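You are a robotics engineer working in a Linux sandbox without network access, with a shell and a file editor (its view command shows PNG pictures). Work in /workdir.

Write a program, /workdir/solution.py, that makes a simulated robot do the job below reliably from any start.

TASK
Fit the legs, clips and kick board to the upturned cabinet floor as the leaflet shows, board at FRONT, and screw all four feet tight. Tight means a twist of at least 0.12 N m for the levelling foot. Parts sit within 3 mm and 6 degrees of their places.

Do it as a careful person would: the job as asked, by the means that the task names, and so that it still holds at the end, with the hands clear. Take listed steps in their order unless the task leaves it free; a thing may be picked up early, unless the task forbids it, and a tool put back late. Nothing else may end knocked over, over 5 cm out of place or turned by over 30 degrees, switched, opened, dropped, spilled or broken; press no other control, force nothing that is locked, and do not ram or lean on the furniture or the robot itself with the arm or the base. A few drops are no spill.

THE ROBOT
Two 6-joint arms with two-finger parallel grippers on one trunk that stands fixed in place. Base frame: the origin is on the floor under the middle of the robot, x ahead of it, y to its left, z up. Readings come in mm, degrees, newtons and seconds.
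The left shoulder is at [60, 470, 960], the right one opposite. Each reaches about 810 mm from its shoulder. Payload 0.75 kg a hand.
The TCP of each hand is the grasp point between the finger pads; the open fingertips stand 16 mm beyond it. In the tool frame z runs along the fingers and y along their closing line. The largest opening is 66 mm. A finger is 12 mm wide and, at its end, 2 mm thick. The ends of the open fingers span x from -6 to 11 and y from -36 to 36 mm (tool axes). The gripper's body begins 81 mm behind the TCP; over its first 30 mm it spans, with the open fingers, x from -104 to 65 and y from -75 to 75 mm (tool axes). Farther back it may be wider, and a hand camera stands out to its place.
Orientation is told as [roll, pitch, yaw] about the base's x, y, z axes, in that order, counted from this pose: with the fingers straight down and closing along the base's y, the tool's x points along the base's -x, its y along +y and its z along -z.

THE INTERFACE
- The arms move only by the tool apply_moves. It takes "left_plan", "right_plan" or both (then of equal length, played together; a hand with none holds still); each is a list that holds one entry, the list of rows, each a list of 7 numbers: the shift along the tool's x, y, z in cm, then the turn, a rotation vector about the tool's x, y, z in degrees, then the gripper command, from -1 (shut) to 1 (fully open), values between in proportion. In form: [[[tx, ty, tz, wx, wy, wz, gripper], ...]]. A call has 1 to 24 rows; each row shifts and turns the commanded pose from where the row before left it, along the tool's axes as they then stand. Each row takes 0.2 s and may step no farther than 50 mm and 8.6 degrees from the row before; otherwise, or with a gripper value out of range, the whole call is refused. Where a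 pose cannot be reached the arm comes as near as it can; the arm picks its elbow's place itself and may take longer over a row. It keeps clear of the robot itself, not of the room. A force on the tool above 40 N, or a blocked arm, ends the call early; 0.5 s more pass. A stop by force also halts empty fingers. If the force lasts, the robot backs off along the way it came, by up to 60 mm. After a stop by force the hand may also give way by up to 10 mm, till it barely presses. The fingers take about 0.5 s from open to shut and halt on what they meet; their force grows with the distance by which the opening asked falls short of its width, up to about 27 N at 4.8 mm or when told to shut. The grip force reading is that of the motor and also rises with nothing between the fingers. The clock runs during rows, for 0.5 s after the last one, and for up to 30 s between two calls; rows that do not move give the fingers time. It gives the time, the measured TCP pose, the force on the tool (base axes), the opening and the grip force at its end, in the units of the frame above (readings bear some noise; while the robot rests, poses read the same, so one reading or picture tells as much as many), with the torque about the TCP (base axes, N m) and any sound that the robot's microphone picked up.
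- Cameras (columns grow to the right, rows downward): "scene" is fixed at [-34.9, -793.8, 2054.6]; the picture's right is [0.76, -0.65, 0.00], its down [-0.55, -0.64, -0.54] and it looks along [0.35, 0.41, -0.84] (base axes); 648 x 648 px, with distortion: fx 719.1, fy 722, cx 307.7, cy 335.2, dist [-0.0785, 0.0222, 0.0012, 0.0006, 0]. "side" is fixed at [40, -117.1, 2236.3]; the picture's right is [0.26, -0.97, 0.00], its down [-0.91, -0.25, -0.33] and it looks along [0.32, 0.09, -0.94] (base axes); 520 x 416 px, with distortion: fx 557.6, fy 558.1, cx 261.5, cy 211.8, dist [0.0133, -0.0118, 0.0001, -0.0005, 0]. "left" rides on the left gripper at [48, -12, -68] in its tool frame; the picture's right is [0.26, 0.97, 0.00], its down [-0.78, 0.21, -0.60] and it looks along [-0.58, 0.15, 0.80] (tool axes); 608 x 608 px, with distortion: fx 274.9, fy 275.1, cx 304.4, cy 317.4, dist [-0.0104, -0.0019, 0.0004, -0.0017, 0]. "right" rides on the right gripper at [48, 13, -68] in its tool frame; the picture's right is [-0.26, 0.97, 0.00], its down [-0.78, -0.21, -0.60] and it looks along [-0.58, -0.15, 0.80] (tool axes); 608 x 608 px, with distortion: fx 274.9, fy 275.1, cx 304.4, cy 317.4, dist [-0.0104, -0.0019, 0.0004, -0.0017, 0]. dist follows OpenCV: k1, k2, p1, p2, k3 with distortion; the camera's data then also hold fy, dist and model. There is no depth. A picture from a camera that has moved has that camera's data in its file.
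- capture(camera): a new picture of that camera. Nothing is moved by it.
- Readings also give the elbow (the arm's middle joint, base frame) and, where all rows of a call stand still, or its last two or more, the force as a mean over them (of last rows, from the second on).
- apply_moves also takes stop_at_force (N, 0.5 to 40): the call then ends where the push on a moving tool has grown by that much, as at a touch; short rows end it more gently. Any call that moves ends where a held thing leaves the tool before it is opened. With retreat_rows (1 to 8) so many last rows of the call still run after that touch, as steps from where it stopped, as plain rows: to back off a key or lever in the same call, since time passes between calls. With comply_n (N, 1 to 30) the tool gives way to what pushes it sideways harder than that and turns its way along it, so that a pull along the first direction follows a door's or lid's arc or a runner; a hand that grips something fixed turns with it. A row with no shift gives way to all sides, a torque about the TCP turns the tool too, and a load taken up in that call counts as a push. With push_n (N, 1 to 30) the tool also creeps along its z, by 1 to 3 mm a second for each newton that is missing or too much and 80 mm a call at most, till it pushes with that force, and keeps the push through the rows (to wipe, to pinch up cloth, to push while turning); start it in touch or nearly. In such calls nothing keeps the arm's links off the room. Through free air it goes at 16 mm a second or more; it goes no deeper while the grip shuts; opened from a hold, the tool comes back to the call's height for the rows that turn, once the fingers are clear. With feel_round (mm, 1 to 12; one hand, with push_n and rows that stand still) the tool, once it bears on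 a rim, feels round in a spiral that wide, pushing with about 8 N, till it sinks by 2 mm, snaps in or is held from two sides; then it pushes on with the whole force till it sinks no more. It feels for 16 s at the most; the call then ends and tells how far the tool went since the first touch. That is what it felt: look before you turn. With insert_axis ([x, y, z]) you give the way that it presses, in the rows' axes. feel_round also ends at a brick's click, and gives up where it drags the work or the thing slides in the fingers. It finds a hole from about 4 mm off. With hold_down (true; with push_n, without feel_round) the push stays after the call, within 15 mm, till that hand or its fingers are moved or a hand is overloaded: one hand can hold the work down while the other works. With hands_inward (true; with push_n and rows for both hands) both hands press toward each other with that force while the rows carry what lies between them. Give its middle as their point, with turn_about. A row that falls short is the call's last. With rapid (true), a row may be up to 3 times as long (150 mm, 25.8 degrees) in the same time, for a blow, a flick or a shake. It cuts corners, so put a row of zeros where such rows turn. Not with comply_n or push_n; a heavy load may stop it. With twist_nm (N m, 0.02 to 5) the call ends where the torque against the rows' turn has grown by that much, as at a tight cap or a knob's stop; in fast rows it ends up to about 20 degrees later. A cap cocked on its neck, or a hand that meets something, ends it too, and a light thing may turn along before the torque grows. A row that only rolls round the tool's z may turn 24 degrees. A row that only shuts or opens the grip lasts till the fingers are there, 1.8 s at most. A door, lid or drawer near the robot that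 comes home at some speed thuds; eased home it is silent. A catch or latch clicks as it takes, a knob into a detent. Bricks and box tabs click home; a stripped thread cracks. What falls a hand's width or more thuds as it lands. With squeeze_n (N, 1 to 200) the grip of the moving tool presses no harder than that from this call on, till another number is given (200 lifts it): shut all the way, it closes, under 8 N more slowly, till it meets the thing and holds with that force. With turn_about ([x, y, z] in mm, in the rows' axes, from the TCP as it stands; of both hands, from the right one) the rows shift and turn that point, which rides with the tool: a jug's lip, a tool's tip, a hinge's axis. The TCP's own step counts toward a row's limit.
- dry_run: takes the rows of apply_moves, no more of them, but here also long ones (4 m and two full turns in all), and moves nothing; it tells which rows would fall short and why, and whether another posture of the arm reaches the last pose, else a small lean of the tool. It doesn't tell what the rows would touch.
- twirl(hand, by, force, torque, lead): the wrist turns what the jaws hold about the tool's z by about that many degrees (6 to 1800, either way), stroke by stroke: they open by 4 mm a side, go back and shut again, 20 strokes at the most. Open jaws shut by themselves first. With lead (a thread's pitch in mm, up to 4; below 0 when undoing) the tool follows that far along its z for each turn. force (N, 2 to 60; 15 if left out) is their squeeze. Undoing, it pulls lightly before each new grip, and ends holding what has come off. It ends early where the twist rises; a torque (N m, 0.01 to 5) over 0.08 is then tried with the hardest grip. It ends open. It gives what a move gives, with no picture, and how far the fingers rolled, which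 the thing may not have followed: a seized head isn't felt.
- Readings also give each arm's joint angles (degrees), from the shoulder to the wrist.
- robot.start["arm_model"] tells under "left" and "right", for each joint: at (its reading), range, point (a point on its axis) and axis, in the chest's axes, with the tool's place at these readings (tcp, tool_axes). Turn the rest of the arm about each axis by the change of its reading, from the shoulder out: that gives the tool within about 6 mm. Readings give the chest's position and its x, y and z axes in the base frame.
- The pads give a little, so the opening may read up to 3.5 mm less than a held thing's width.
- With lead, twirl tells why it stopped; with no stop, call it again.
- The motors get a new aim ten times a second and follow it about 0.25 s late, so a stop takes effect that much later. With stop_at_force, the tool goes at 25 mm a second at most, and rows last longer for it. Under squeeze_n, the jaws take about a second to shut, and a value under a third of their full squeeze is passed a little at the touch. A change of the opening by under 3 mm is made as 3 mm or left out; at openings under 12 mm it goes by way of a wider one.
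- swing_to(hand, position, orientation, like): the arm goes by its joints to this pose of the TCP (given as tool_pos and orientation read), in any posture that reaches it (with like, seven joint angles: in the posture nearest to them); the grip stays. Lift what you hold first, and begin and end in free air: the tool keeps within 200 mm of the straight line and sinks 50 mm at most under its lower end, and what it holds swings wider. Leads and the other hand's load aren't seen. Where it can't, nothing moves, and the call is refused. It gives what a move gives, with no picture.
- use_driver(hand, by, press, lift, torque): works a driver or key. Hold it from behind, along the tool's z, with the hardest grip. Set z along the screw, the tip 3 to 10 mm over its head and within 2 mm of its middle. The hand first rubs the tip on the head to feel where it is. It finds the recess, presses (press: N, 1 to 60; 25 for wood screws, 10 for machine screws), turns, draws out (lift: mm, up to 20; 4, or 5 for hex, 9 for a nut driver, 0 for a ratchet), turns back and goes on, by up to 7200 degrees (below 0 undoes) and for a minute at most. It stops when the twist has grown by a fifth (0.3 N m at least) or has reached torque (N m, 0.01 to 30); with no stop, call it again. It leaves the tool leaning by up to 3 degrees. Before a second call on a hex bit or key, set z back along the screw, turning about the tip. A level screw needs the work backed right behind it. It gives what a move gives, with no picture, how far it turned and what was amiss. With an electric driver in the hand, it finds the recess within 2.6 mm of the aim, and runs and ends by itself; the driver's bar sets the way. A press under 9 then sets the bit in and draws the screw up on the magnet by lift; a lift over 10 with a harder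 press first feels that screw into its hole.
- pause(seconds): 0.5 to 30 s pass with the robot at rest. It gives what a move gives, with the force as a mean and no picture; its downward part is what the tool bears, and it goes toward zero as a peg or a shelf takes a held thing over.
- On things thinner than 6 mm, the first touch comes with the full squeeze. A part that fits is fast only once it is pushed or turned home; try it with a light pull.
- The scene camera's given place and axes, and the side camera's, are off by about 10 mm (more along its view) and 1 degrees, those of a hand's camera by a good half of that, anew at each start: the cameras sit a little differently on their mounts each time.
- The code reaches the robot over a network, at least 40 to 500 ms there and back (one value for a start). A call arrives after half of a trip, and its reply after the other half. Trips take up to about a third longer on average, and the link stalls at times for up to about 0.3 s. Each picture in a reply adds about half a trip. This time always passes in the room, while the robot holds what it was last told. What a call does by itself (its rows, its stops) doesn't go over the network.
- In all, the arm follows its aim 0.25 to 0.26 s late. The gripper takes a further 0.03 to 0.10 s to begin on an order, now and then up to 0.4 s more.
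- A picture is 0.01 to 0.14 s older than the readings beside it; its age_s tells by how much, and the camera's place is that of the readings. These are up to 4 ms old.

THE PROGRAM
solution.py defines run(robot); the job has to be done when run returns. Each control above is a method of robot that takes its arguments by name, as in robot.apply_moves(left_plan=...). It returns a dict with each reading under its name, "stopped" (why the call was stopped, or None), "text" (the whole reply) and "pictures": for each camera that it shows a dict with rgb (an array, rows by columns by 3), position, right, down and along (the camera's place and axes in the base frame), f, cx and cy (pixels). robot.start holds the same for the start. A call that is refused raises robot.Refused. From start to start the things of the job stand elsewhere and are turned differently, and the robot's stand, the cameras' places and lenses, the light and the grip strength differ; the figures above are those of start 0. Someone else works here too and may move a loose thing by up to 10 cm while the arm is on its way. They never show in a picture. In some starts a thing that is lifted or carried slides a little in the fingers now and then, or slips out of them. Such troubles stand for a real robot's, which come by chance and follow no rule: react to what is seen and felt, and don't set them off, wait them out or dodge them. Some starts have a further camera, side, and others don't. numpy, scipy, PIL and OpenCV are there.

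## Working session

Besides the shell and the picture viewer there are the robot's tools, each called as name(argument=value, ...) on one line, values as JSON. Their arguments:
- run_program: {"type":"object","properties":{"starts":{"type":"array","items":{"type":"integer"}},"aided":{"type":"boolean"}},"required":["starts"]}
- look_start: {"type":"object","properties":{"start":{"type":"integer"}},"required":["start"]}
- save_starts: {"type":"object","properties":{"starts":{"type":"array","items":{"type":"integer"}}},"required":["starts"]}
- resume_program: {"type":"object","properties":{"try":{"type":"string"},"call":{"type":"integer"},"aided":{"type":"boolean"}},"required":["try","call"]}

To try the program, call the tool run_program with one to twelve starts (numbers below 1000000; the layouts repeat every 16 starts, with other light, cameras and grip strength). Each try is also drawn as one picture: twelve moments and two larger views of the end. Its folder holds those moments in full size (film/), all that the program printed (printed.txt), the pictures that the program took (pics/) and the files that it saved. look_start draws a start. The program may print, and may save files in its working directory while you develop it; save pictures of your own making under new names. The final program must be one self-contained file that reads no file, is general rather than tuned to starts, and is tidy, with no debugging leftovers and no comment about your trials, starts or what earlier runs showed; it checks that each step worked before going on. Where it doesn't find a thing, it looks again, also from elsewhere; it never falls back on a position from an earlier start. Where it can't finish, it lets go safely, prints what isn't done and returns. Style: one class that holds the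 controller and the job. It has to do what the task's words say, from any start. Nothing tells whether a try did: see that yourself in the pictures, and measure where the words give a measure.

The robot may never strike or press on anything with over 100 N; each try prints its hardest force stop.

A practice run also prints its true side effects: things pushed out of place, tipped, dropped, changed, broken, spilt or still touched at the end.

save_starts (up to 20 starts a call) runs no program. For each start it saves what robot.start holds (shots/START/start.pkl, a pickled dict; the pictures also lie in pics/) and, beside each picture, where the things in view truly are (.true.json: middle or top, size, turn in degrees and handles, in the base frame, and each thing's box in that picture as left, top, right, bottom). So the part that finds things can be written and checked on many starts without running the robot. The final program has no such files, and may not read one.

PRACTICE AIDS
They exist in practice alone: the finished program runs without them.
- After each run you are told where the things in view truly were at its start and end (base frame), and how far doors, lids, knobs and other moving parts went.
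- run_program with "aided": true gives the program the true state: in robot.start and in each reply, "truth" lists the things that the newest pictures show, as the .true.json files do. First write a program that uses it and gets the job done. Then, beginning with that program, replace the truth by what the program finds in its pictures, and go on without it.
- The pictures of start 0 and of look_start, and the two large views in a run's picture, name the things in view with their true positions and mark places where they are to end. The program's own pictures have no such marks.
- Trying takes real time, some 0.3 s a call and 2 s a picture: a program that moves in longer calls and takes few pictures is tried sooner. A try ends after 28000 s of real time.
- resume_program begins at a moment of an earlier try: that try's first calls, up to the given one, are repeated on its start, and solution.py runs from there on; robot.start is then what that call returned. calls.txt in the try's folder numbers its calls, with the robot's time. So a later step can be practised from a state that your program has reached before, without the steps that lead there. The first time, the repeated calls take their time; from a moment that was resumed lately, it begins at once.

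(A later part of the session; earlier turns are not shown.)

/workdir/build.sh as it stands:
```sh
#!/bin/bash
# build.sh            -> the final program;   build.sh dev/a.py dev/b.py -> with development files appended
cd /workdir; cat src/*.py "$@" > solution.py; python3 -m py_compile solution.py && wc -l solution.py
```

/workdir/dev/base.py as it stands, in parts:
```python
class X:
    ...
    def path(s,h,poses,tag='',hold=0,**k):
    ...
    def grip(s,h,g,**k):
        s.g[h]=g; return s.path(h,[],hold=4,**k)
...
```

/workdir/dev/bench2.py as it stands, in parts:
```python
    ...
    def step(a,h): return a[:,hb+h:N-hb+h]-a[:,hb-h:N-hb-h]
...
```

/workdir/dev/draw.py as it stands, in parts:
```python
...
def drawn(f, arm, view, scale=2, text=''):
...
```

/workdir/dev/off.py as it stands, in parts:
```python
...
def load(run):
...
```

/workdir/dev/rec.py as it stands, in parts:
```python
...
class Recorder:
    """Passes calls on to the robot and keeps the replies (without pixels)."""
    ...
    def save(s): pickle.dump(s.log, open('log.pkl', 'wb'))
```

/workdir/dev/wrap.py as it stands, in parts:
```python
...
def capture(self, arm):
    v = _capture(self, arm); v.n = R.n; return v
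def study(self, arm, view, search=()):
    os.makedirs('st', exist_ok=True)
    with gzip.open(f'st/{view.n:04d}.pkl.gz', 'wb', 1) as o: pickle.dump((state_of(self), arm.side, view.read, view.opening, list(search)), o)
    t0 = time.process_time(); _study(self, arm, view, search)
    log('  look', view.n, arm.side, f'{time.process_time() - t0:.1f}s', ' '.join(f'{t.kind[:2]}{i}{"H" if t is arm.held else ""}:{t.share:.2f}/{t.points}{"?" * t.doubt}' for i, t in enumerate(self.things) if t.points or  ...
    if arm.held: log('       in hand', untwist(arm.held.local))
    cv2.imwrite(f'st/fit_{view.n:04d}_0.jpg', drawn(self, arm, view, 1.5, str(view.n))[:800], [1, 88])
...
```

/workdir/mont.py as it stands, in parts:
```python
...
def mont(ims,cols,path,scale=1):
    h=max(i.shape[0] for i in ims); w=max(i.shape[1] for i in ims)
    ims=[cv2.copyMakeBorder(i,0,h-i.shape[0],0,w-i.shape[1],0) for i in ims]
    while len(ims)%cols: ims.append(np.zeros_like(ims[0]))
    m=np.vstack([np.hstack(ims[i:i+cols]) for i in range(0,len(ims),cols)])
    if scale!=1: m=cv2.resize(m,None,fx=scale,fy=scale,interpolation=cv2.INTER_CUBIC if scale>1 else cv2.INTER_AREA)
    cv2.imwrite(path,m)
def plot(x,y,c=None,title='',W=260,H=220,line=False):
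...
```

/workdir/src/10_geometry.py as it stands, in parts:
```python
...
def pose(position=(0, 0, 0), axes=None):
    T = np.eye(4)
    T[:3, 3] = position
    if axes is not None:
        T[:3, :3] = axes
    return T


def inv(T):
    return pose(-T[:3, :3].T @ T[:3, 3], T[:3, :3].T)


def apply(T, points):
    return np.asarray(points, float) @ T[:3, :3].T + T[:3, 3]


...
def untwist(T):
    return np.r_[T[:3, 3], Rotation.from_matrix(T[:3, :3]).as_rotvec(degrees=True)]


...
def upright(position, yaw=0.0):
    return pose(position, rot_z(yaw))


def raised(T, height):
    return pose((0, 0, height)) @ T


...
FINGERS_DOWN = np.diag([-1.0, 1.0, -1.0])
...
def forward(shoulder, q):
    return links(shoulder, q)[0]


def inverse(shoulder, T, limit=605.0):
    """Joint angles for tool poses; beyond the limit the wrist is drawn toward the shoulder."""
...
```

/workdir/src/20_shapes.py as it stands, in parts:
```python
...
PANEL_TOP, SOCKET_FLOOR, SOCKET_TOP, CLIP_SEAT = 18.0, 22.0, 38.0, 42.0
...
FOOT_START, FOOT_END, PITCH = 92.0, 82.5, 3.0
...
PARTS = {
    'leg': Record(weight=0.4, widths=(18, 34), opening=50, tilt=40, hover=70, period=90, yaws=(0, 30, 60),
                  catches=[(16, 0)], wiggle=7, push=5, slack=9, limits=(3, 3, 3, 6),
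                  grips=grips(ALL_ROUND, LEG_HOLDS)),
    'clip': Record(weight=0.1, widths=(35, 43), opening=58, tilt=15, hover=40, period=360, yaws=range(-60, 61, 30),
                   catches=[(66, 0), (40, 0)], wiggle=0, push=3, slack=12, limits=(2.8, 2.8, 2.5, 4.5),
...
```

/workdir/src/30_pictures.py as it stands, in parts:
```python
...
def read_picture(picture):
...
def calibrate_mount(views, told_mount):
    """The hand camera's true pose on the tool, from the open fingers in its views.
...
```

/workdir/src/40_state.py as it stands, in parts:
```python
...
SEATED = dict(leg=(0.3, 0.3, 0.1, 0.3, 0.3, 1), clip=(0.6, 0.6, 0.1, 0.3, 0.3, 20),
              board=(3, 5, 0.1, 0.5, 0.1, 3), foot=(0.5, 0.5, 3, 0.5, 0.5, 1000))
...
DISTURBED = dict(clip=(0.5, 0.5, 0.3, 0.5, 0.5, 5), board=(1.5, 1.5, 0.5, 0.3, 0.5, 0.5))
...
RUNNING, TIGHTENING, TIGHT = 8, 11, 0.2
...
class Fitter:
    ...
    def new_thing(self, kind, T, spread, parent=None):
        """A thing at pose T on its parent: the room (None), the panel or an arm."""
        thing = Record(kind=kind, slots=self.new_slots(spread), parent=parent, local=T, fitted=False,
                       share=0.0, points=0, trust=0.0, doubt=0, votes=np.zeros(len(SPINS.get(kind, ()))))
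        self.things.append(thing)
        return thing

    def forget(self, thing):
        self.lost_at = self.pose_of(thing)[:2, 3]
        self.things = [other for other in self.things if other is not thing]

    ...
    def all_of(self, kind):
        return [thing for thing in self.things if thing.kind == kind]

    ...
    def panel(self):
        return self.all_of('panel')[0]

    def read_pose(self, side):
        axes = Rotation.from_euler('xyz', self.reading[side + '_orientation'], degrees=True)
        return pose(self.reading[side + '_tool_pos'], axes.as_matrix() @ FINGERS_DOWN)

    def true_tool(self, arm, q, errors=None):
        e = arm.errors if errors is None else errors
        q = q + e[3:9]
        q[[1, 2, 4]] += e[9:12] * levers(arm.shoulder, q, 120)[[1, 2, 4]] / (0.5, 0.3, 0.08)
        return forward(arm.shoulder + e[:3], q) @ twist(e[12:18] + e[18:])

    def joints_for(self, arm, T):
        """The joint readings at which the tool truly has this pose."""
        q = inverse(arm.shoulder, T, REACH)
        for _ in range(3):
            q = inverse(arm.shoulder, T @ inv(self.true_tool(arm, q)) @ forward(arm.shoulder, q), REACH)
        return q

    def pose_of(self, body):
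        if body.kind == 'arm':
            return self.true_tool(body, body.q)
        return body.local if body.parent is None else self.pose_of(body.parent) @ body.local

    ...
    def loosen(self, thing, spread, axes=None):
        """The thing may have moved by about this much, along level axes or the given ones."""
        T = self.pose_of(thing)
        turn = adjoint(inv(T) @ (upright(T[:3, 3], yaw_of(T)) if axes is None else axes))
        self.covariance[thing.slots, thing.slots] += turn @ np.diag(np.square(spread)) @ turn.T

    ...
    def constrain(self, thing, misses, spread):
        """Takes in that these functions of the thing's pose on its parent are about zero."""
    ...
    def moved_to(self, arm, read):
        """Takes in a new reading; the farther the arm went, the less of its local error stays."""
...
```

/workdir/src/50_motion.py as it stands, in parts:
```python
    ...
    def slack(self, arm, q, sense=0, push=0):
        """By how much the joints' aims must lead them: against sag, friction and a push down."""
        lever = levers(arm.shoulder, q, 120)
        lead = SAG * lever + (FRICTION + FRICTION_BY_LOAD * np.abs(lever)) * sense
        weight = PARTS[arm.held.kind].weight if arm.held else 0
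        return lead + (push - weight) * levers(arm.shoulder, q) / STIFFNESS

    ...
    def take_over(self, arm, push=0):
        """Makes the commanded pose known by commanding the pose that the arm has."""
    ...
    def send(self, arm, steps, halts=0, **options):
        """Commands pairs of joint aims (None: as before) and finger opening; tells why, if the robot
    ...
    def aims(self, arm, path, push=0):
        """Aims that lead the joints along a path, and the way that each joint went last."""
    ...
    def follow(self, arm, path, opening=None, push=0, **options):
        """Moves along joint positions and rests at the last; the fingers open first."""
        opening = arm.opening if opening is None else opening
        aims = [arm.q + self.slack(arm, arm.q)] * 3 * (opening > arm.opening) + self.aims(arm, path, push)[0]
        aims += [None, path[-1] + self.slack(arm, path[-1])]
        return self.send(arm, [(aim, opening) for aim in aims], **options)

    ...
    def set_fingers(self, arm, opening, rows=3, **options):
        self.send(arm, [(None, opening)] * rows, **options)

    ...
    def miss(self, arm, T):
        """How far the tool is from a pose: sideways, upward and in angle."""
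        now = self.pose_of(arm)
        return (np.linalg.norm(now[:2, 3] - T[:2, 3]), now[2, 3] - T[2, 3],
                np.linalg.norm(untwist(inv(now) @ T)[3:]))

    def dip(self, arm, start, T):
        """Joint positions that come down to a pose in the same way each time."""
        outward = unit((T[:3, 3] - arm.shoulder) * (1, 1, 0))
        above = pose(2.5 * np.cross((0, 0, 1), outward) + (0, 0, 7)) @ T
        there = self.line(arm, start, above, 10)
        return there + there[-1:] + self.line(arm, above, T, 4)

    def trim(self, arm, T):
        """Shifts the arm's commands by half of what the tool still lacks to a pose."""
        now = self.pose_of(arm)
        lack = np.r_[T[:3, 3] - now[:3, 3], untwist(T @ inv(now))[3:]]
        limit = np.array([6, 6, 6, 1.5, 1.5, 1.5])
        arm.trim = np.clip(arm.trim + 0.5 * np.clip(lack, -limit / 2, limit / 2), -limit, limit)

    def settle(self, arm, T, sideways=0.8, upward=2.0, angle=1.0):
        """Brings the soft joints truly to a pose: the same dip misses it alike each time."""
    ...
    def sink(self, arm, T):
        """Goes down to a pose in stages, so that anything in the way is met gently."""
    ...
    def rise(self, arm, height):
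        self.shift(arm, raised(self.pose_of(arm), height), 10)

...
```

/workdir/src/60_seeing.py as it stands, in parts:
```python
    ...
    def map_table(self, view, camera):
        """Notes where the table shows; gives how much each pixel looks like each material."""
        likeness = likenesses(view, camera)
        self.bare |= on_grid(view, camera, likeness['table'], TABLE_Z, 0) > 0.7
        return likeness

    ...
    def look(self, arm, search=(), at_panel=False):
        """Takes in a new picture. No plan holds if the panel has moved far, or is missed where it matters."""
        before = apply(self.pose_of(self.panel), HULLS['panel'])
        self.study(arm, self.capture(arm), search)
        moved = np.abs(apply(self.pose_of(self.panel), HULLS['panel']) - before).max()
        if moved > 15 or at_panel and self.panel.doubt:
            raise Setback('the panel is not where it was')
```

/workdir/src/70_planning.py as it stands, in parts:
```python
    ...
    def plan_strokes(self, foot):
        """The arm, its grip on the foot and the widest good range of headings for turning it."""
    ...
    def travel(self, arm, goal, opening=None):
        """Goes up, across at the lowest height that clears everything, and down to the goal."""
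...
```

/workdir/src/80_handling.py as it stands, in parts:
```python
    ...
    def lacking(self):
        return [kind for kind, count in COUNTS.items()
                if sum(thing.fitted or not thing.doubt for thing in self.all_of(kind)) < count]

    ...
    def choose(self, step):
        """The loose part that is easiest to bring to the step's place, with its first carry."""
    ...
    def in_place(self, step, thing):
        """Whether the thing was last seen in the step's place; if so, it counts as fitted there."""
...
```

```bash
cd /workdir; cat src/30_pictures.py | head -60; cat src/32_seeds.py
```

```text
# ---------------------------------------------------------------- pictures

def read_picture(picture):
    u, _, vt = np.linalg.svd(np.array([picture['right'], picture['down'], picture['along']]).T)
    rgb = np.asarray(picture['rgb'], np.float32)
    return Record(image=cv2.GaussianBlur(rgb, (0, 0), 0.7), slopes={},
                  focal=np.array([picture['f'], picture.get('fy', picture['f'])]),
                  centre=np.array([picture['cx'], picture['cy']]),
                  dist=np.array(picture.get('dist', np.zeros(5)), float),
                  told=pose(picture['position'], u @ vt), hidden=np.zeros(rgb.shape[:2], np.uint8))


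def project(view, points):
    """Pixels of points that are given in the camera's frame."""
    depth = np.maximum(points[..., 2], 1e-3)
    x, y = np.clip(points[..., 0] / depth, -3, 3), np.clip(points[..., 1] / depth, -3, 3)
    k1, k2, p1, p2, k3 = view.dist
    r = np.minimum(x * x + y * y, 3)
    gain = 1 + r * (k1 + r * (k2 + r * k3))
    return np.stack([x * gain + 2 * p1 * x * y + p2 * (r + 2 * x * x),
                     y * gain + 2 * p2 * x * y + p1 * (r + 2 * y * y)], -1) * view.focal + view.centre


def rays_of(view, pixels):
    rays = np.concatenate([(pixels - view.centre) / view.focal, np.ones_like(pixels[..., :1])], -1)
    for _ in range(3):
        rays[..., :2] += (pixels - project(view, rays)) / view.focal
    return rays


def sample(image, pixels):
    flat = pixels.reshape(-1, 2).astype(np.float32)
    grid = np.resize(flat, (len(flat) // 1024 + 1, 1024, 2))
    out = cv2.remap(image, grid, None, cv2.INTER_LINEAR, borderMode=cv2.BORDER_REPLICATE)
    return out.reshape(-1, *image.shape[2:])[:len(flat)].reshape(pixels.shape[:-1] + image.shape[2:])


def in_sight(view, pixels, margin=3):
    rows, columns = view.hidden.shape
    u, v = np.round(pixels[..., 0]).astype(int), np.round(pixels[..., 1]).astype(int)
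    return ((u >= margin) & (u < columns - margin) & (v >= margin) & (v < rows - margin)
            & (view.hidden[np.clip(v, 0, rows - 1), np.clip(u, 0, columns - 1)] == 0))


def hide_fingers(view, mount, opening):
    for side in (1, -1):
        far, near, far_back, near_back = project(view, apply(inv(mount), (np.array(
            [TIP_FAR, TIP_NEAR, TIP_FAR + 30 * EDGE_FAR, TIP_NEAR + 30 * EDGE_NEAR + (1.5, 1, 0)])
            + (0, opening / 2, 0)) * (1, side, 1)))
        wedge = [far, near, near + 2000 * unit(near_back - near), far + 2000 * unit(far_back - far)]
        cv2.fillPoly(view.hidden, [np.round(wedge).astype(np.int32)], 1)
    view.hidden = cv2.dilate(view.hidden, np.ones((9, 9), np.uint8))


def cast(scene, rays):
    """Depth, face and index of what each ray meets; a scene lists (kind, pose in the camera).

    A glossy face that is seen at a flat angle may mirror the light, so its colour is vague.
    """
    depth = np.full(len(rays), np.inf)
# ---------------------------------------------------------------- where to try a part in a picture

# How a material's lightness, greenness and redness differ from the table's, and by how much they vary.
TONES = dict(table=((0, 0, 0), (0.5, 0.045, 0.2)), black=((-1.0, -0.1, 0), (0.7, 0.14, 0.35)),
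             grey=((-0.25, -0.12, -0.07), (0.55, 0.07, 0.22)), panel=((0, -0.05, 0.48), (0.6, 0.12, 0.27)),
             oak=((-0.25, -0.1, 0.6), (0.8, 0.16, 0.42)), red=((-0.3, -0.38, 0.8), (0.9, 0.24, 0.55)),
             blue=((-0.3, -0.2, -0.8), (0.9, 0.25, 0.5)))
UNSEEN = np.float32(0.3)

# A level grid over all that the arms can reach, a sample of its inner cells, and its middle.
CELL = 3.0
GRID = np.moveaxis(np.mgrid[200:900:CELL, -700:700:CELL], 0, -1)
INNER = np.s_[40:160:3, 110:360:3]
MIDDLE = GRID[INNER].mean((0, 1))


def ring(radius, heights, count=12, centre=(0, 0)):
    a = np.linspace(0, 2 * np.pi, count, endpoint=False)
    return np.vstack([np.c_[centre + radius * np.c_[np.cos(a), np.sin(a)], z + 0 * a] for z in heights])


# Of each kind: the turns to try, and groups of its points that should look like a material
# (weight above zero) or should not.
PROBES = {
    'panel': (range(0, 360, 4), [
        ('panel', 0.4, block((-118, -15, 40, 120), (-135, -55, 55, 135), [18])),
        ('black', 0.4, np.vstack([ring(20, [22], 6, socket) for socket in SOCKETS.values()])),
        ('blue', 0.2, ring(3, [18], 3, (-86, 0))),
        ('panel', -0.3, np.vstack([block([-160], (-100, 0, 100), [18]), block((-90, 0, 90), (-165, 165), [18])]))]),
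    'board': (range(0, 180, 2), [
        ('oak', 0.5, block((-4, 4), np.linspace(-100, 100, 5), (40, 70, 100))),
        ('oak', 0.4, block((-4, 4), (-141, -132, 132, 141), (40, 100))),
        ('panel', 0.25, block((-26, 26), (-70, -55, 55, 70), [8])),
        ('oak', -0.3, block((-14, 14), np.linspace(-138, 138, 7), [100])),
        ('oak', -0.4, block([0], (-160, -151, 151, 160), (40, 100))),
        ('panel', -0.25, block((-26, 26), (-95, -82, 82, 95), [8]))]),
    'leg': ([0], [('black', 1.0, np.vstack([ring(18, [18]), ring(12, (35, 55)), ring(9, [78], 8)])),
                  ('black', -0.5, np.vstack([ring(28, [18]), ring(22, [55]), ring(19, [86])]))]),
    'foot': ([0], [('grey', 1.0, np.vstack([ring(21, [33]), ring(10, [33], 6), ring(14, [14], 6)])),
                   ('grey', -0.5, ring(33, [33], 16))]),
    'clip': ([0], [('red', 1.0, ring(18.5, (5, 12), 16)),
                   ('red', -0.5, np.vstack([ring(28, [7]), ring(5, [7], 6)]))]),
}


# The turns about its own axis among which a part's edges decide.
SPINS = dict(board=(0, 180), leg=range(0, 90, 5), clip=range(0, 360, 8))


def on_grid(view, camera, image, z, unseen):
    """The image as it lies on a level plane."""
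    points = apply(inv(camera), np.dstack([GRID, z + 0 * GRID[..., 0]]))
    pixels = project(view, points)
    return np.where((points[..., 2] > 20) & in_sight(view, pixels), sample(image, pixels), unseen)


def likenesses(view, camera):
    """For each material, how much each pixel looks like it; the table is the greenest wide patch."""
    red, green, blue = np.moveaxis(np.log(view.image + 10), -1, 0)
    tone = np.dstack([(red + green + blue) / 3, green - (red + blue) / 2, red - blue])
    patch = np.stack([on_grid(view, camera, tone[..., k].copy(), TABLE_Z, np.nan)[INNER].ravel() for k in range(3)], 1)
    patch = patch[(np.abs(patch[:, 2]) < 0.3) & (patch[:, 1] > 0.02)]
    table = np.median(patch[patch[:, 1] >= np.median(patch[:, 1])], 0) if len(patch) else (4.87, 0.11, 0)
    return {material: (1 / (1 + (((tone - table - middle) / spread) ** 2).sum(2) ** 3)).astype(np.float32)
            for material, (middle, spread) in TONES.items()}


def covered(view, scene):
    """The pixels at which the scene's things stand."""
    rows, columns = view.hidden.shape
    pixels = np.moveaxis(np.mgrid[2:rows:4, 2:columns:4][::-1], 0, -1).astype(float)
    index = cast(scene, rays_of(view, pixels.reshape(-1, 2)))[2].reshape(pixels.shape[:2])
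    return cv2.resize((index >= 0).astype(np.uint8), (columns, rows), interpolation=cv2.INTER_NEAREST) > 0


def seeds(view, camera, likeness, kind, floor, stance):
    """The poses at which the colours look most like such a thing in this stance; floor holds the
    grid's heights."""
    yaws, groups = PROBES[kind]
    if not stands(stance):
        yaws = [0] if on_end(stance) else range(0, 360, 15)
        groups = [(material, weight, 3 * np.round(apply(stance, points) / 3)) for material, weight, points in groups]
    layers = {(material, z): on_grid(view, camera, likeness[material], floor + z, UNSEEN)
              for material, _, points in groups for z in np.unique(points[:, 2])}
    best, turn = np.zeros(floor.shape, np.float32), np.zeros(floor.shape)
    for yaw in yaws:
        score = sum(np.float32(weight / len(points)) * sum(
            np.roll(layers[material, z], (-round(x / CELL), -round(y / CELL)), (0, 1))
            for x, y, z in points @ rot_z(yaw).T) for material, weight, points in groups)
        best, turn = np.maximum(best, score), np.where(score > best, yaw, turn)
    peaks = np.argwhere((best == cv2.dilate(best, np.ones((15, 15)))) & (best > 0.42))
    return [upright((*GRID[i, j], floor[i, j]), turn[i, j]) @ stance
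            for i, j in sorted(peaks, key=lambda peak: -best[tuple(peak)])]
```

```bash
cd /workdir; cat > dev/bed.py <<'E'
"""State of try 028_start1009 rebuilt from its pictures."""
exec(open('/workdir/dev/off.py').read())
import json
RUN='/workdir/runs/028_start1009'
class R0:
    class Refused(Exception): pass
    start=pickle.load(open('/workdir/shots/1009/start.pkl','rb'))
def pic(f,n):
    p=glob.glob(f'{RUN}/pics/{n:03d}_*.png')[0]; arm=f.arms['right' in os.path.basename(p)]
    v=read_picture(dict(json.load(open(p[:-3]+'json')),rgb=cv2.imread(p)[...,::-1].copy()))
    v.read,v.opening,v.n=v.told@inv(arm.told_mount),66.0,n
    return arm,v
def show(f): return ' '.join(f'{t.kind[:2]}{i}:{t.share:.2f}/{t.points}{"?"*t.doubt}' for i,t in enumerate(f.things) if t.points or t.doubt)
def build():
    f=Fitter(R0); studied=[]
    for first,ns in ((4,(8,10,13,15)),(18,(22,24,26,29))):
        arm,v0=pic(f,first); views=[pic(f,n)[1] for n in ns]
        arm.mount=calibrate_mount(views+[v0],arm.told_mount)
        for v in views: f.study(arm,v,f.lacking() or ['clip']); studied.append((arm,arm.q,v))
    f.bare[:]=0
    for arm,q,v in studied: f.map_table(v,f.true_tool(arm,q)@arm.mount)
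    f.surveyed=True; print('lacking',f.lacking())
    for t in list(f.things):
        if t.kind in PARTS: f.forget(t)
    for s in f.steps:
        s.thing=f.new_thing(s.kind,raised(s.place,-9.5*(s.kind=='foot' and s is not f.steps[-1])),np.minimum(SEATED[s.kind],2),f.panel); s.thing.fitted=True; s.done=s is not f.steps[-1]; s.thing.trust=.9
    f.loosen(f.panel,(2,2,0,0,0,1))
    for n in (773,780,787,816,818,823,831,836,840):
        arm,v=pic(f,n); f.loosen(f.steps[-1].thing,(0,0,1,0,0,0)); f.study(arm,v); print(n,show(f))
    f.sought_at=f.lost_at
    return f
if __name__=='__main__':
    f=build(); print(untwist(f.panel.local), f.steps[-1].thing.local[:3,3])
    pickle.dump({k:v for k,v in vars(f).items() if k!='robot'},open('/workdir/dev/bed.pkl','wb'))
    arm=f.arms[1]; T=pose([515.5,-16.9,888.2],Rotation.from_euler('xyz',[-2.6,-36.5,-5.3],degrees=True).as_matrix()@FINGERS_DOWN)
    print('start of stroke read',forward(arm.shoulder,arm.q)[:3,3],'true',f.pose_of(arm)[:3,3],'end true',f.true_tool(arm,inverse(arm.shoulder,T))[:3,3])
E
python3 dev/bed.py
```

```text
lacking []
773 pa0:0.94/65 re1:1.00/63 cl7:0.88/72 bo8:0.54/48 fo11:0.94/72
780 pa0:1.00/63 re1:0.99/75 cl7:0.92/66 bo8:0.61/49 fo11:0.95/66
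787 pa0:0.94/62 re1:0.92/71 cl7:0.86/72 bo8:0.58/53 fo11:0.93/73
816 pa0:0.87/164 re1:0.59/27 le2:1.00/30 le5:0.70/27 cl6:0.49/39 bo8:0.28/43? fo10:0.88/111 fo12:0.82/99
818 pa0:0.96/223 re1:0.83/95 le3:0.81/21 le4:0.80/25 le5:0.48/27 cl6:0.90/82 cl7:0.94/47 bo8:0.33/102?? fo9:1.00/21 fo10:0.98/59 fo11:0.81/105 fo12:0.83/70
823 pa0:0.99/165 le3:0.88/25 le5:0.63/35 cl6:0.87/85 bo8:0.33/111??? fo9:1.00/34 fo10:0.84/58 fo11:0.88/110 fo12:0.73/74
831 pa0:0.95/154 le3:0.85/26 le5:0.65/34 cl6:0.72/82 bo8:0.38/103 fo9:0.97/29 fo10:0.75/55 fo11:0.82/111 fo12:0.67/69
836 pa0:0.95/157 le3:0.92/26 le5:0.62/32 cl6:0.85/81 bo8:0.31/115? fo9:1.00/29 fo10:0.79/53 fo11:0.80/111 fo12:0.75/67
840 pa0:0.90/154 le3:0.85/26 le5:0.61/31 cl6:0.85/79 bo8:0.28/83?? fo9:1.00/35 fo10:0.73/55 fo11:0.86/111 fo12:0.69/68
[586.45  88.85 750.    -0.01  -0.04  -1.2 ] [ -58.29 -105.13   88.93]
start of stroke read [516.58 -22.69 876.17] true [526.62 -16.86 881.24] end true [523.36 -16.2  885.05]
```

```bash
cd /workdir; cat > dev/s5.py <<'E'
import re,sys,glob,numpy as np
sys.path.insert(0,'/workdir')
from mont import *
D=[]
for run in sorted(glob.glob('/workdir/runs/02[457]_start*')):
    try: lines=open(run+'/debug.txt').read().split('\n')
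    except FileNotFoundError: continue
    k=-1; stop=False
    for l in lines:
        if ' strokes ' in l: w=l.split(); tilt=float(w[7]); span=int(w[5]); k+=1
        elif '   settle' in l: a=re.findall(r'\[([^\]]*)\]',l); miss=np.array(a[1].split(),float); trim=np.array(a[2].split(),float)
        elif 'torque grew' in l: stop=True
        elif '   width' in l: sq=float(l.split()[-1])
        elif '  stroke ' in l:
            m=re.match(r'.*stroke (\S+) \[ *(\S+) +(\S+) +(\S+) *\] (\S+)',l); D.append((tilt,span,trim[2],miss[1],float(m[3]),stop,sq>9.5,k)); stop=False
D=np.array(D,float); ims=[]
for name,s in (('tilt<20',D[:,0]<20),('20-35',(D[:,0]>=20)&(D[:,0]<=35)),('>35',D[:,0]>35)):
    for last in (0,1):
        d=D[s&(D[:,5]==0)&(D[:,6]==last)]
        A=np.c_[np.ones(len(d)),d[:,2],d[:,3]]; c=np.linalg.lstsq(A,d[:,4],rcond=None)[0]
        print(name,last,len(d),'up = %.2f + %.2f trim + %.2f startmiss'%tuple(c),'res %.2f'%np.std(d[:,4]-A@c),'sd %.2f'%d[:,4].std(),'trim sd %.1f'%d[:,2].std())
        ims.append(plot(d[:,2],d[:,4],None,f'{name} last={last}: up vs trim z',380,300))
mont(ims[0::2]+ims[1::2],3,'v/a.png')
E
python3 dev/s5.py
```

```text
tilt<20 0 350 up = -1.15 + 0.14 trim + 0.81 startmiss res 1.17 sd 1.41 trim sd 1.7
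tilt<20 1 20 up = 0.03 + -0.26 trim + 0.04 startmiss res 1.07 sd 1.22 trim sd 2.2
20-35 0 230 up = -0.45 + 0.13 trim + 0.76 startmiss res 1.59 sd 1.78 trim sd 1.7
20-35 1 15 up = -1.05 + -0.01 trim + 1.20 startmiss res 1.87 sd 2.22 trim sd 1.8
>35 0 751 up = -0.19 + 0.10 trim + 0.66 startmiss res 1.82 sd 1.94 trim sd 1.9
>35 1 61 up = 0.09 + -0.02 trim + 0.56 startmiss res 1.49 sd 1.60 trim sd 1.8
```

View /workdir/v/a.png

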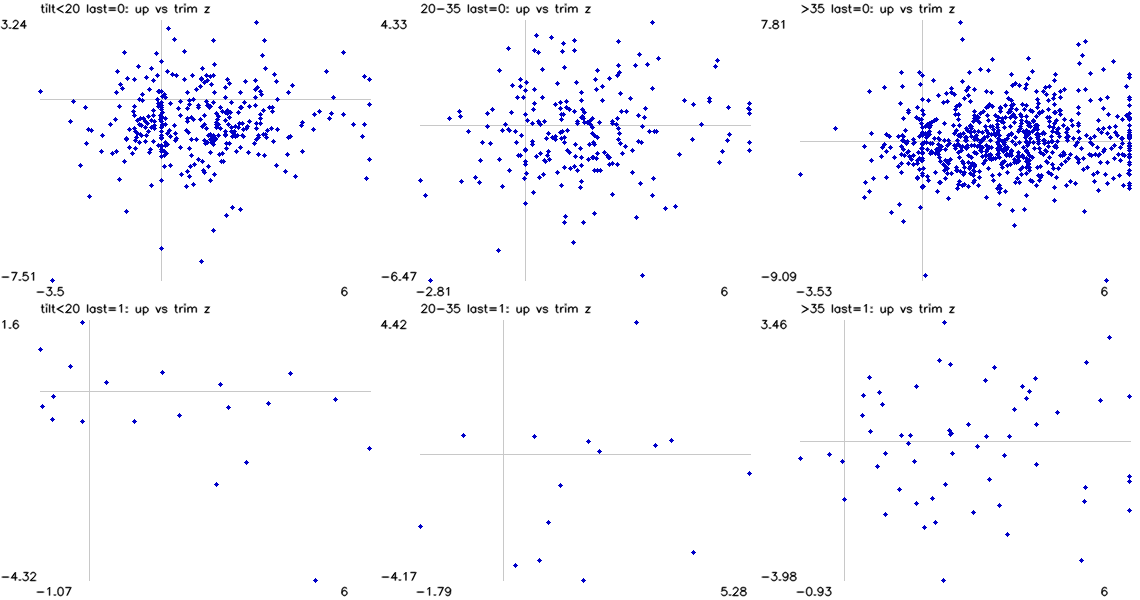

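```bash
cd /workdir; cat > dev/bedrun.py <<'E'

# ---- development: go on from the rebuilt state of try 028_start1009
def begin(robot):
    global R
    R = Recorder(robot)
    f = Fitter.__new__(Fitter); f.__dict__.update(pickle.load(open('/workdir/dev/bed.pkl', 'rb'))); f.robot = R; f.reading = robot.start
    R.start = pickle.load(open('/workdir/shots/1009/start.pkl', 'rb'))
    for arm in f.arms:
        f.moved_to(arm, f.read_pose(arm.side)); arm.opening = 66 if arm.side == 'left' else 0; f.take_over(arm)
    f.arms[0].parked = True
    f.set_fingers(f.arms[1], 66); f.rise(f.arms[1], 30)
    for t in f.things: t.doubt = 0
    return f
def true_line(names=('leg', 'clip', 'oak')):
    return ' | '.join(f"{t['name'].split()[-1]} {t['centre']} {t['yaw']:.0f} t{t['tilt']}" for t in R.truth if any(w in t['name'] for w in names) and t['centre'][0] < 580)
E
cat > dev/pushes.py <<'E'

def run(robot):
    self = begin(robot); step = self.steps[-1]; foot = step.thing; plan = self.plan_strokes(foot); arm, axis = plan.arm, step.place[:2, 3]
    print(plan.first, plan.span, np.degrees(np.arccos(-plan.grip[2, 2])))
    def tool(turned, lead=0.0):
        middle = apply(self.pose_of(self.panel), (*axis, foot.local[2, 3] - lead * turned / 360))
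        return upright(middle, plan.first - turned) @ plan.grip
    def stroke(start, end, pace, lead=0.0):
        return [self.joints_for(arm, tool(angle, lead)) for angle in np.linspace(start, end, int(abs(end - start) / pace) + 2)[1:]]
    def legz():
        R.capture(camera='right'); return [t['centre'][2] - 815 for t in R.truth if t['name'] == 'cabinet leg' and t['centre'][0] < 580 and t['centre'][1] < 80]
    self.travel(arm, raised(tool(0), 30), 66); self.look(arm); self.settle(arm, raised(tool(0), 30), 2.5, 8, 2); self.sink(arm, raised(tool(0), 3)); self.look(arm)
    for k in range(54):
        push = (2.5, 4.5, 6.5)[k % 3]; span = (100, 45, 100, 25, 100, 70)[k // 3 % 6]
        try:
            self.settle(arm, tool(0), 1.5, 1.8, 3); m0 = self.miss(arm, tool(0))[1]
            self.set_fingers(arm, 0, 5, squeeze_n=RUNNING)
            path = stroke(0, span, 7, PITCH)
            self.send(arm, [(a, 0) for a in self.aims(arm, path, push)[0] + [None]])
            a = (self.miss(arm, tool(span))[1], legz())
            self.send(arm, [(path[-1] + self.slack(arm, path[-1]), 0)])
            b = (self.miss(arm, tool(span))[1], legz())
            print(k, push, span, 'start %.1f' % m0, 'led %.1f' % a[0], a[1], 'relaxed %.1f' % b[0], b[1], 'trim %.1f' % arm.trim[2])
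            self.follow(arm, stroke(span, 0, 7), push=5)
            self.follow(arm, self.dip(arm, tool(0), tool(0)), 66); self.trim(arm, tool(0))
            self.loosen(foot, (0.1, 0.1, 0.6, 0.7, 0.7, 0), self.pose_of(self.panel) @ pose((*axis, SOCKET_TOP)))
            self.constrain(foot, lambda T: (*(T[:2, 3] - axis), *T[2, :2]), (2, 2, 0.04, 0.04)); self.loosen(self.panel, (0.4, 0.4, 0, 0, 0, 0.3))
            self.look(arm)
        except Setback as s: print(k, s); self.set_fingers(arm, 66)
    R.save()
E
./build.sh dev/rec.py dev/wrap.py dev/bedrun.py dev/pushes.py
```

```text
2194 solution.py
```

resume_program(try="028_start1009", call=780, aided=true)

```text
start 1009: the program ran to its end; ended at 3269 s after 544 calls; force stops 0; side effects: none; picture: runs/031_start1009/film.png
truly, at the start (base frame, mm): cabinet floor panel middle [577.0, 83.0, 769.0], turned -91.0 degrees; cabinet leg middle [384.0, -78.0, 793.0], turned -64.0 degrees; cabinet leg middle [376.0, -183.0, 793.0], turned -107.0 degrees; cabinet leg middle [491.0, -125.0, 793.0], turned -78.0 degrees; cabinet leg middle [478.0, -217.0, 793.0], turned -98.0 degrees; kick board clip middle [427.0, 428.0, 757.0], turned -63.0 degrees; kick board clip middle [619.0, 372.0, 757.0], turned -78.0 degrees; oak kick board middle [520.0, 282.0, 804.0], turned -179.0 degrees; levelling foot middle [590.0, -122.0, 768.0], turned -86.0 degrees; levelling foot middle [575.0, -215.0, 768.0], turned -91.0 degrees; levelling foot middle [674.0, -110.0, 768.0], turned -85.0 degrees; levelling foot middle [685.0, -197.0, 768.0], turned -91.0 degrees; board rest middle [520.0, 289.0, 763.0], turned -179.0 degrees
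truly, at the end (base frame, mm): cabinet floor panel middle [577.0, 82.0, 769.0], turned -91.0 degrees; cabinet leg middle [667.0, 186.0, 815.0], turned -1.0 degrees; cabinet leg middle [663.0, -24.0, 815.0], turned 179.0 degrees; cabinet leg middle [521.0, 188.0, 815.0], turned -1.0 degrees; cabinet leg middle [474.0, -67.0, 808.0], turned -66.0 degrees; kick board clip middle [509.0, 188.0, 799.0], turned -90.0 degrees; kick board clip middle [460.0, -62.0, 803.0], turned -48.0 degrees; oak kick board middle [383.0, 36.0, 773.0], turned -62.0 degrees; levelling foot middle [663.0, -24.0, 850.0], turned -108.0 degrees; levelling foot middle [667.0, 186.0, 850.0], turned -85.0 degrees; levelling foot middle [437.0, -83.0, 807.0], turned 112.0 degrees; levelling foot middle [521.0, 188.0, 850.0], turned -92.0 degrees; plinth leaflet middle [841.0, 18.0, 883.0], turned -94.0 degrees; board rest middle [520.0, 290.0, 763.0], turned -179.0 degrees; bearing ring middle [430.0, 525.0, 754.0], turned -90.0 degrees; bearing ring middle [430.0, 610.0, 754.0], turned -90.0 degrees
5 [1.0] relaxed -16.9 [2.0] trim 2.9
17 6.5 70 start 1.4 led -26.2 [1.0] relaxed -24.9 [2.0] trim 1.9
18 2.5 100 start -1.8 led -1.8 [0.0] relaxed -1.7 [0.0] trim 2.3
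19 4.5 100 start 1.1 led -21.1 [1.0] relaxed -18.9 [3.0] trim 2.0
20 6.5 100 start 0.4 led -24.3 [1.0] relaxed -19.2 [5.0] trim 2.8
21 2.5 45 start -1.6 led -1.1 [1.0] relaxed -0.9 [1.0] trim 4.2
22 4.5 45 start -1.6 led 0.0 [1.0] relaxed 0.5 [2.0] trim 5.1
23 6.5 45 start -0.2 led -22.6 [2.0] relaxed -19.7 [5.0] trim 4.0
24 2.5 100 start -1.3 led -7.3 [1.0] relaxed -7.3 [1.0] trim 2.7
25 4.5 100 start 1.8 led -4.1 [0.0] relaxed -4.1 [0.0] trim 2.7
26 6.5 100 start -0.6 led -26.9 [1.0] relaxed -20.8 [7.0] trim 3.2
27 2.5 25 start -0.3 led 1.7 [1.0] relaxed 1.8 [1.0] trim 2.7
28 4.5 25 start -0.3 led -3.3 [1.0] relaxed -3.1 [1.0] trim 2.0
29 6.5 25 start -0.6 led -24.5 [2.0] relaxed -23.9 [2.0] trim 0.7
30 2.5 100 start 0.8 led -12.1 [-7.0] relaxed -10.1 [-7.0] trim 1.9
31 4.5 100 start -1.1 led -19.1 [-7.0] relaxed -13.1 [-7.0] trim 1.9
32 6.5 100 start 0.6 led -26.8 [-7.0] relaxed -17.5 [-7.0] trim 1.5
33 2.5 70 start -0.8 led -12.8 [-7.0] relaxed -12.3 [-7.0] trim 1.8
34 4.5 70 start -0.7 led -18.6 [-7.0] relaxed -10.7 [-7.0] trim 2.0
35 6.5 70 start -0.0 led -25.5 [-7.0] relaxed -16.9 [-7.0] trim 3.2
36 2.5 100 start -0.1 led -9.9 [-7.0] relaxed -3.9 [-7.0] trim 3.2
37 4.5 100 start 1.0 led -18.7 [-7.0] relaxed -11.5 [-7.0] trim 2.9
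38 6.5 100 start -1.3 led -24.5 [-7.0] relaxed -14.0 [-7.0] trim 3.7
39 2.5 45 start 0.4 led -9.4 [-7.0] relaxed -8.3 [-7.0] trim 1.8
40 4.5 45 start -0.1 led -15.9 [-7.0] relaxed -14.9 [-7.0] trim 2.9
41 6.5 45 start 1.6 led -22.2 [-7.0] relaxed -17.4 [-7.0] trim 4.5
42 2.5 100 start -1.8 led -8.9 [-7.0] relaxed -0.3 [-7.0] trim 5.1
43 4.5 100 start -1.5 led -16.5 [-7.0] relaxed -8.5 [-7.0] trim 5.8
44 6.5 100 start 1.5 led -23.9 [-7.0] relaxed -15.5 [-7.0] trim 4.9
45 2.5 25 start -1.5 led -7.4 [-7.0] relaxed -6.6 [-7.0] trim 3.4
46 4.5 25 start -0.2 led -15.8 [-7.0] relaxed -11.9 [-7.0] trim 2.8
47 6.5 25 start 1.2 led -21.8 [-7.0] relaxed -16.2 [-7.0] trim 4.1
48 2.5 100 start 0.6 led -11.3 [-7.0] relaxed -8.8 [-7.0] trim 4.1
49 4.5 100 start 2.5 led -17.2 [-7.0] relaxed -6.7 [-7.0] trim 4.2
50 6.5 100 start 0.1 led -26.0 [-7.0] relaxed -14.8 [-7.0] trim 3.5
51 2.5 70 start 1.2 led -11.9 [-7.0] relaxed -11.5 [-7.0] trim 3.5
52 4.5 70 start 1.3 led -19.2 [-7.0] relaxed -15.4 [-7.0] trim 2.7
53 6.5 70 start -0.0 led -26.1 [-7.0] relaxed -16.7 [-7.0] trim 4.2
```

```bash
cd /workdir; cp solution_028.py solution.py; head -20 runs/031_start1009/printed.txt
```

```text
90 90 29.999999999999993
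0 2.5 100 start -1.0 led -2.9 [0.0] relaxed -3.6 [1.0] trim 0.0
1 4.5 100 start 0.6 led -21.9 [0.0] relaxed -21.1 [1.0] trim 1.4
2 6.5 100 start -0.4 led -23.9 [0.0] relaxed -21.3 [3.0] trim 1.4
3 2.5 45 start -0.0 led -6.7 [0.0] relaxed -5.9 [1.0] trim 2.9
4 4.5 45 start -0.6 led -0.5 [0.0] relaxed -0.3 [0.0] trim 1.2
5 6.5 45 start 0.1 led -14.5 [0.0] relaxed -13.4 [2.0] trim 0.6
6 2.5 100 start 0.6 led -3.6 [0.0] relaxed -0.1 [3.0] trim 3.5
7 4.5 100 start -0.2 led -16.9 [0.0] relaxed -15.2 [2.0] trim 2.3
8 6.5 100 start 0.2 led -25.4 [1.0] relaxed -21.9 [4.0] trim 2.2
9 2.5 25 start -1.1 led -1.3 [0.0] relaxed 0.2 [2.0] trim 0.7
10 4.5 25 start 1.2 led 0.3 [0.0] relaxed 0.7 [1.0] trim 2.2
11 6.5 25 start 1.3 led -1.2 [0.0] relaxed 0.3 [2.0] trim 1.1
12 2.5 100 start 0.6 led -1.2 [0.0] relaxed 0.8 [1.0] trim 2.6
13 4.5 100 start 1.7 led -18.9 [0.0] relaxed -14.6 [5.0] trim 1.8
14 6.5 100 start 1.4 led -17.1 [0.0] relaxed -15.2 [2.0] trim 0.8
15 2.5 70 start 1.1 led -1.1 [0.0] relaxed -0.9 [1.0] trim 2.5
16 4.5 70 start -1.1 led -17.5 [1.0] relaxed -16.9 [2.0] trim 2.9
17 6.5 70 start 1.4 led -26.2 [1.0] relaxed -24.9 [2.0] trim 1.9
18 2.5 100 start -1.8 led -1.8 [0.0] relaxed -1.7 [0.0] trim 2.3
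```

```bash
cd /workdir
cat > dev/s6.py <<'E'
exec(open('/workdir/dev/bed.py').read().split("if __name__")[0])
f=Fitter.__new__(Fitter); f.__dict__.update(pickle.load(open('/workdir/dev/bed.pkl','rb'))); f.robot=R0; f.reading=R0.start
f.steps[7].failures=int(sys.argv[1]); B=f.steps[6]; ims=[]
def boards(): return [(untwist(inv(B.place)@inv(f.pose_of(f.panel))@f.pose_of(t)).round(1),t.doubt) for t in f.all_of('board')]
for n in (844,864,904,940,957,962):
    arm,v=pic(f,n); f.loosen(f.steps[-1].thing,(0,0,2,0,0,0)); f.study(arm,v); print(n,show(f))
B.thing.fitted=False
for s in f.steps:
    if s.kind in DISTURBED: f.loosen(s.thing,DISTURBED[s.kind])
VERBOSE=True
for n in (965,968,972,974,976,978,980):
    arm,v=pic(f,n); f.study(arm,v,f.lacking() if n>968 else ()); print(n,show(f),boards(),f.lacking()); ims.append(drawn(f,arm,v,1,str(n)))
    if n==968: print(f.in_place(B,B.thing)); B.thing=None; B.failures=1
mont(ims,4,'/workdir/v/a.png',0.65)
try: print(f.choose(B)[1])
except Setback as s: print(s)
E
python3 dev/s6.py 3
```

```text
844 pa0:0.94/157 re1:0.81/26 le3:0.84/25 le5:0.41/29 cl6:0.28/79? bo8:0.17/113??? fo9:1.00/35 fo10:0.79/56 fo11:0.79/112 fo12:0.83/64
864 pa0:0.91/148 le3:0.96/23 le5:0.62/29 cl6:0.29/79?? bo8:0.09/99???? fo9:1.00/42 fo10:0.60/57 fo11:0.44/110 fo12:0.77/69
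904 pa0:0.89/149 le3:0.96/23 le5:0.73/26 cl6:0.26/78??? bo8:0.16/108????? fo9:1.00/39 fo10:0.60/55 fo11:0.63/110 fo12:0.75/69
940 pa0:0.65/147 le3:0.91/23 le5:0.42/26 cl6:0.25/68???? bo8:0.17/115?????? fo9:0.97/39 fo10:0.61/51 fo11:0.72/112 fo12:0.41/58
957 pa0:0.70/150 re1:0.83/23 le3:0.92/24 le5:0.35/26 cl6:0.27/78????? bo8:0.23/124??????? fo9:0.97/40 fo10:0.60/55 fo11:0.76/111 fo12:0.56/59
962 pa0:0.71/143 le3:0.92/24 le5:0.26/27 cl6:0.25/77?????? bo8:0.29/105???????? fo9:0.97/37 fo10:0.60/55 fo11:0.58/112 fo12:0.29/59?
    again rest 16.8 -12.6 -6.8 0.54
    again board 17.1 -43.6 -24.2 0.4
    again board 34.2 -43.6 -52.4 0.39
965 pa0:0.83/352 re1:0.49/112 le2:1.00/22 le3:0.95/42 le4:1.00/21 cl6:0.28/79??????? cl7:0.75/32 fo8:0.87/112 fo9:0.72/57 fo10:0.76/103 fo11:0.64/80 [] ['board']
968 pa0:0.80/443 re1:0.71/62 le2:0.78/36 le3:1.00/22 le5:0.48/23 cl6:0.35/80 cl7:0.53/97 fo8:0.96/53 fo9:0.84/55 fo10:0.66/73 fo11:0.46/102 [] ['board']
False
    again panel 54.15 18.4 42.6 0.74
    seed board [473.78  91.07] 0.15 133
972 pa0:0.66/361 re1:0.72/241 le2:1.00/29 cl6:0.28/89? cl7:0.63/86 fo8:0.92/85 fo9:0.73/45 fo10:0.70/69 fo11:0.44/52 [] ['board']
    again panel 59.1 -36.4 33.6 0.66
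    seed board [440.  89.] 0.62 99
    seed board [440. 131.] 0.34 118
    seed board [443.  38.] 0.05 118
    seed board [470.31  90.56] 0.6 98
974 pa0:0.66/394 re1:0.76/233 le2:0.90/21 cl6:0.35/88 cl7:0.61/92 fo8:0.97/90 fo9:0.93/46 fo10:0.46/57 fo11:0.33/30 [] ['board']
    seed board [470.22  90.59] 0.21 151
976 pa0:0.81/359 re1:0.73/168 le2:0.85/34 le3:1.00/35 cl6:0.47/17 cl7:0.64/74 fo8:0.94/88 fo9:0.86/99 fo10:0.94/69 fo11:0.59/39 [] ['board']
    seed board [469.55  90.41] 0.62 61
978 pa0:0.93/382 re1:0.78/185 le2:0.78/27 le3:0.96/23 cl6:0.44/32 cl7:0.59/75 fo8:0.89/101 fo9:0.68/95 fo10:0.70/83 fo11:0.52/44 [] ['board']
    again panel 30.75 -6.0 -6.0 0.57
    seed board [470.41  90.25] 0.39 51
980 pa0:0.57/205 le5:0.04/23 cl6:0.27/75? fo11:0.30/88? [] ['board']
no board can be brought to its place
```

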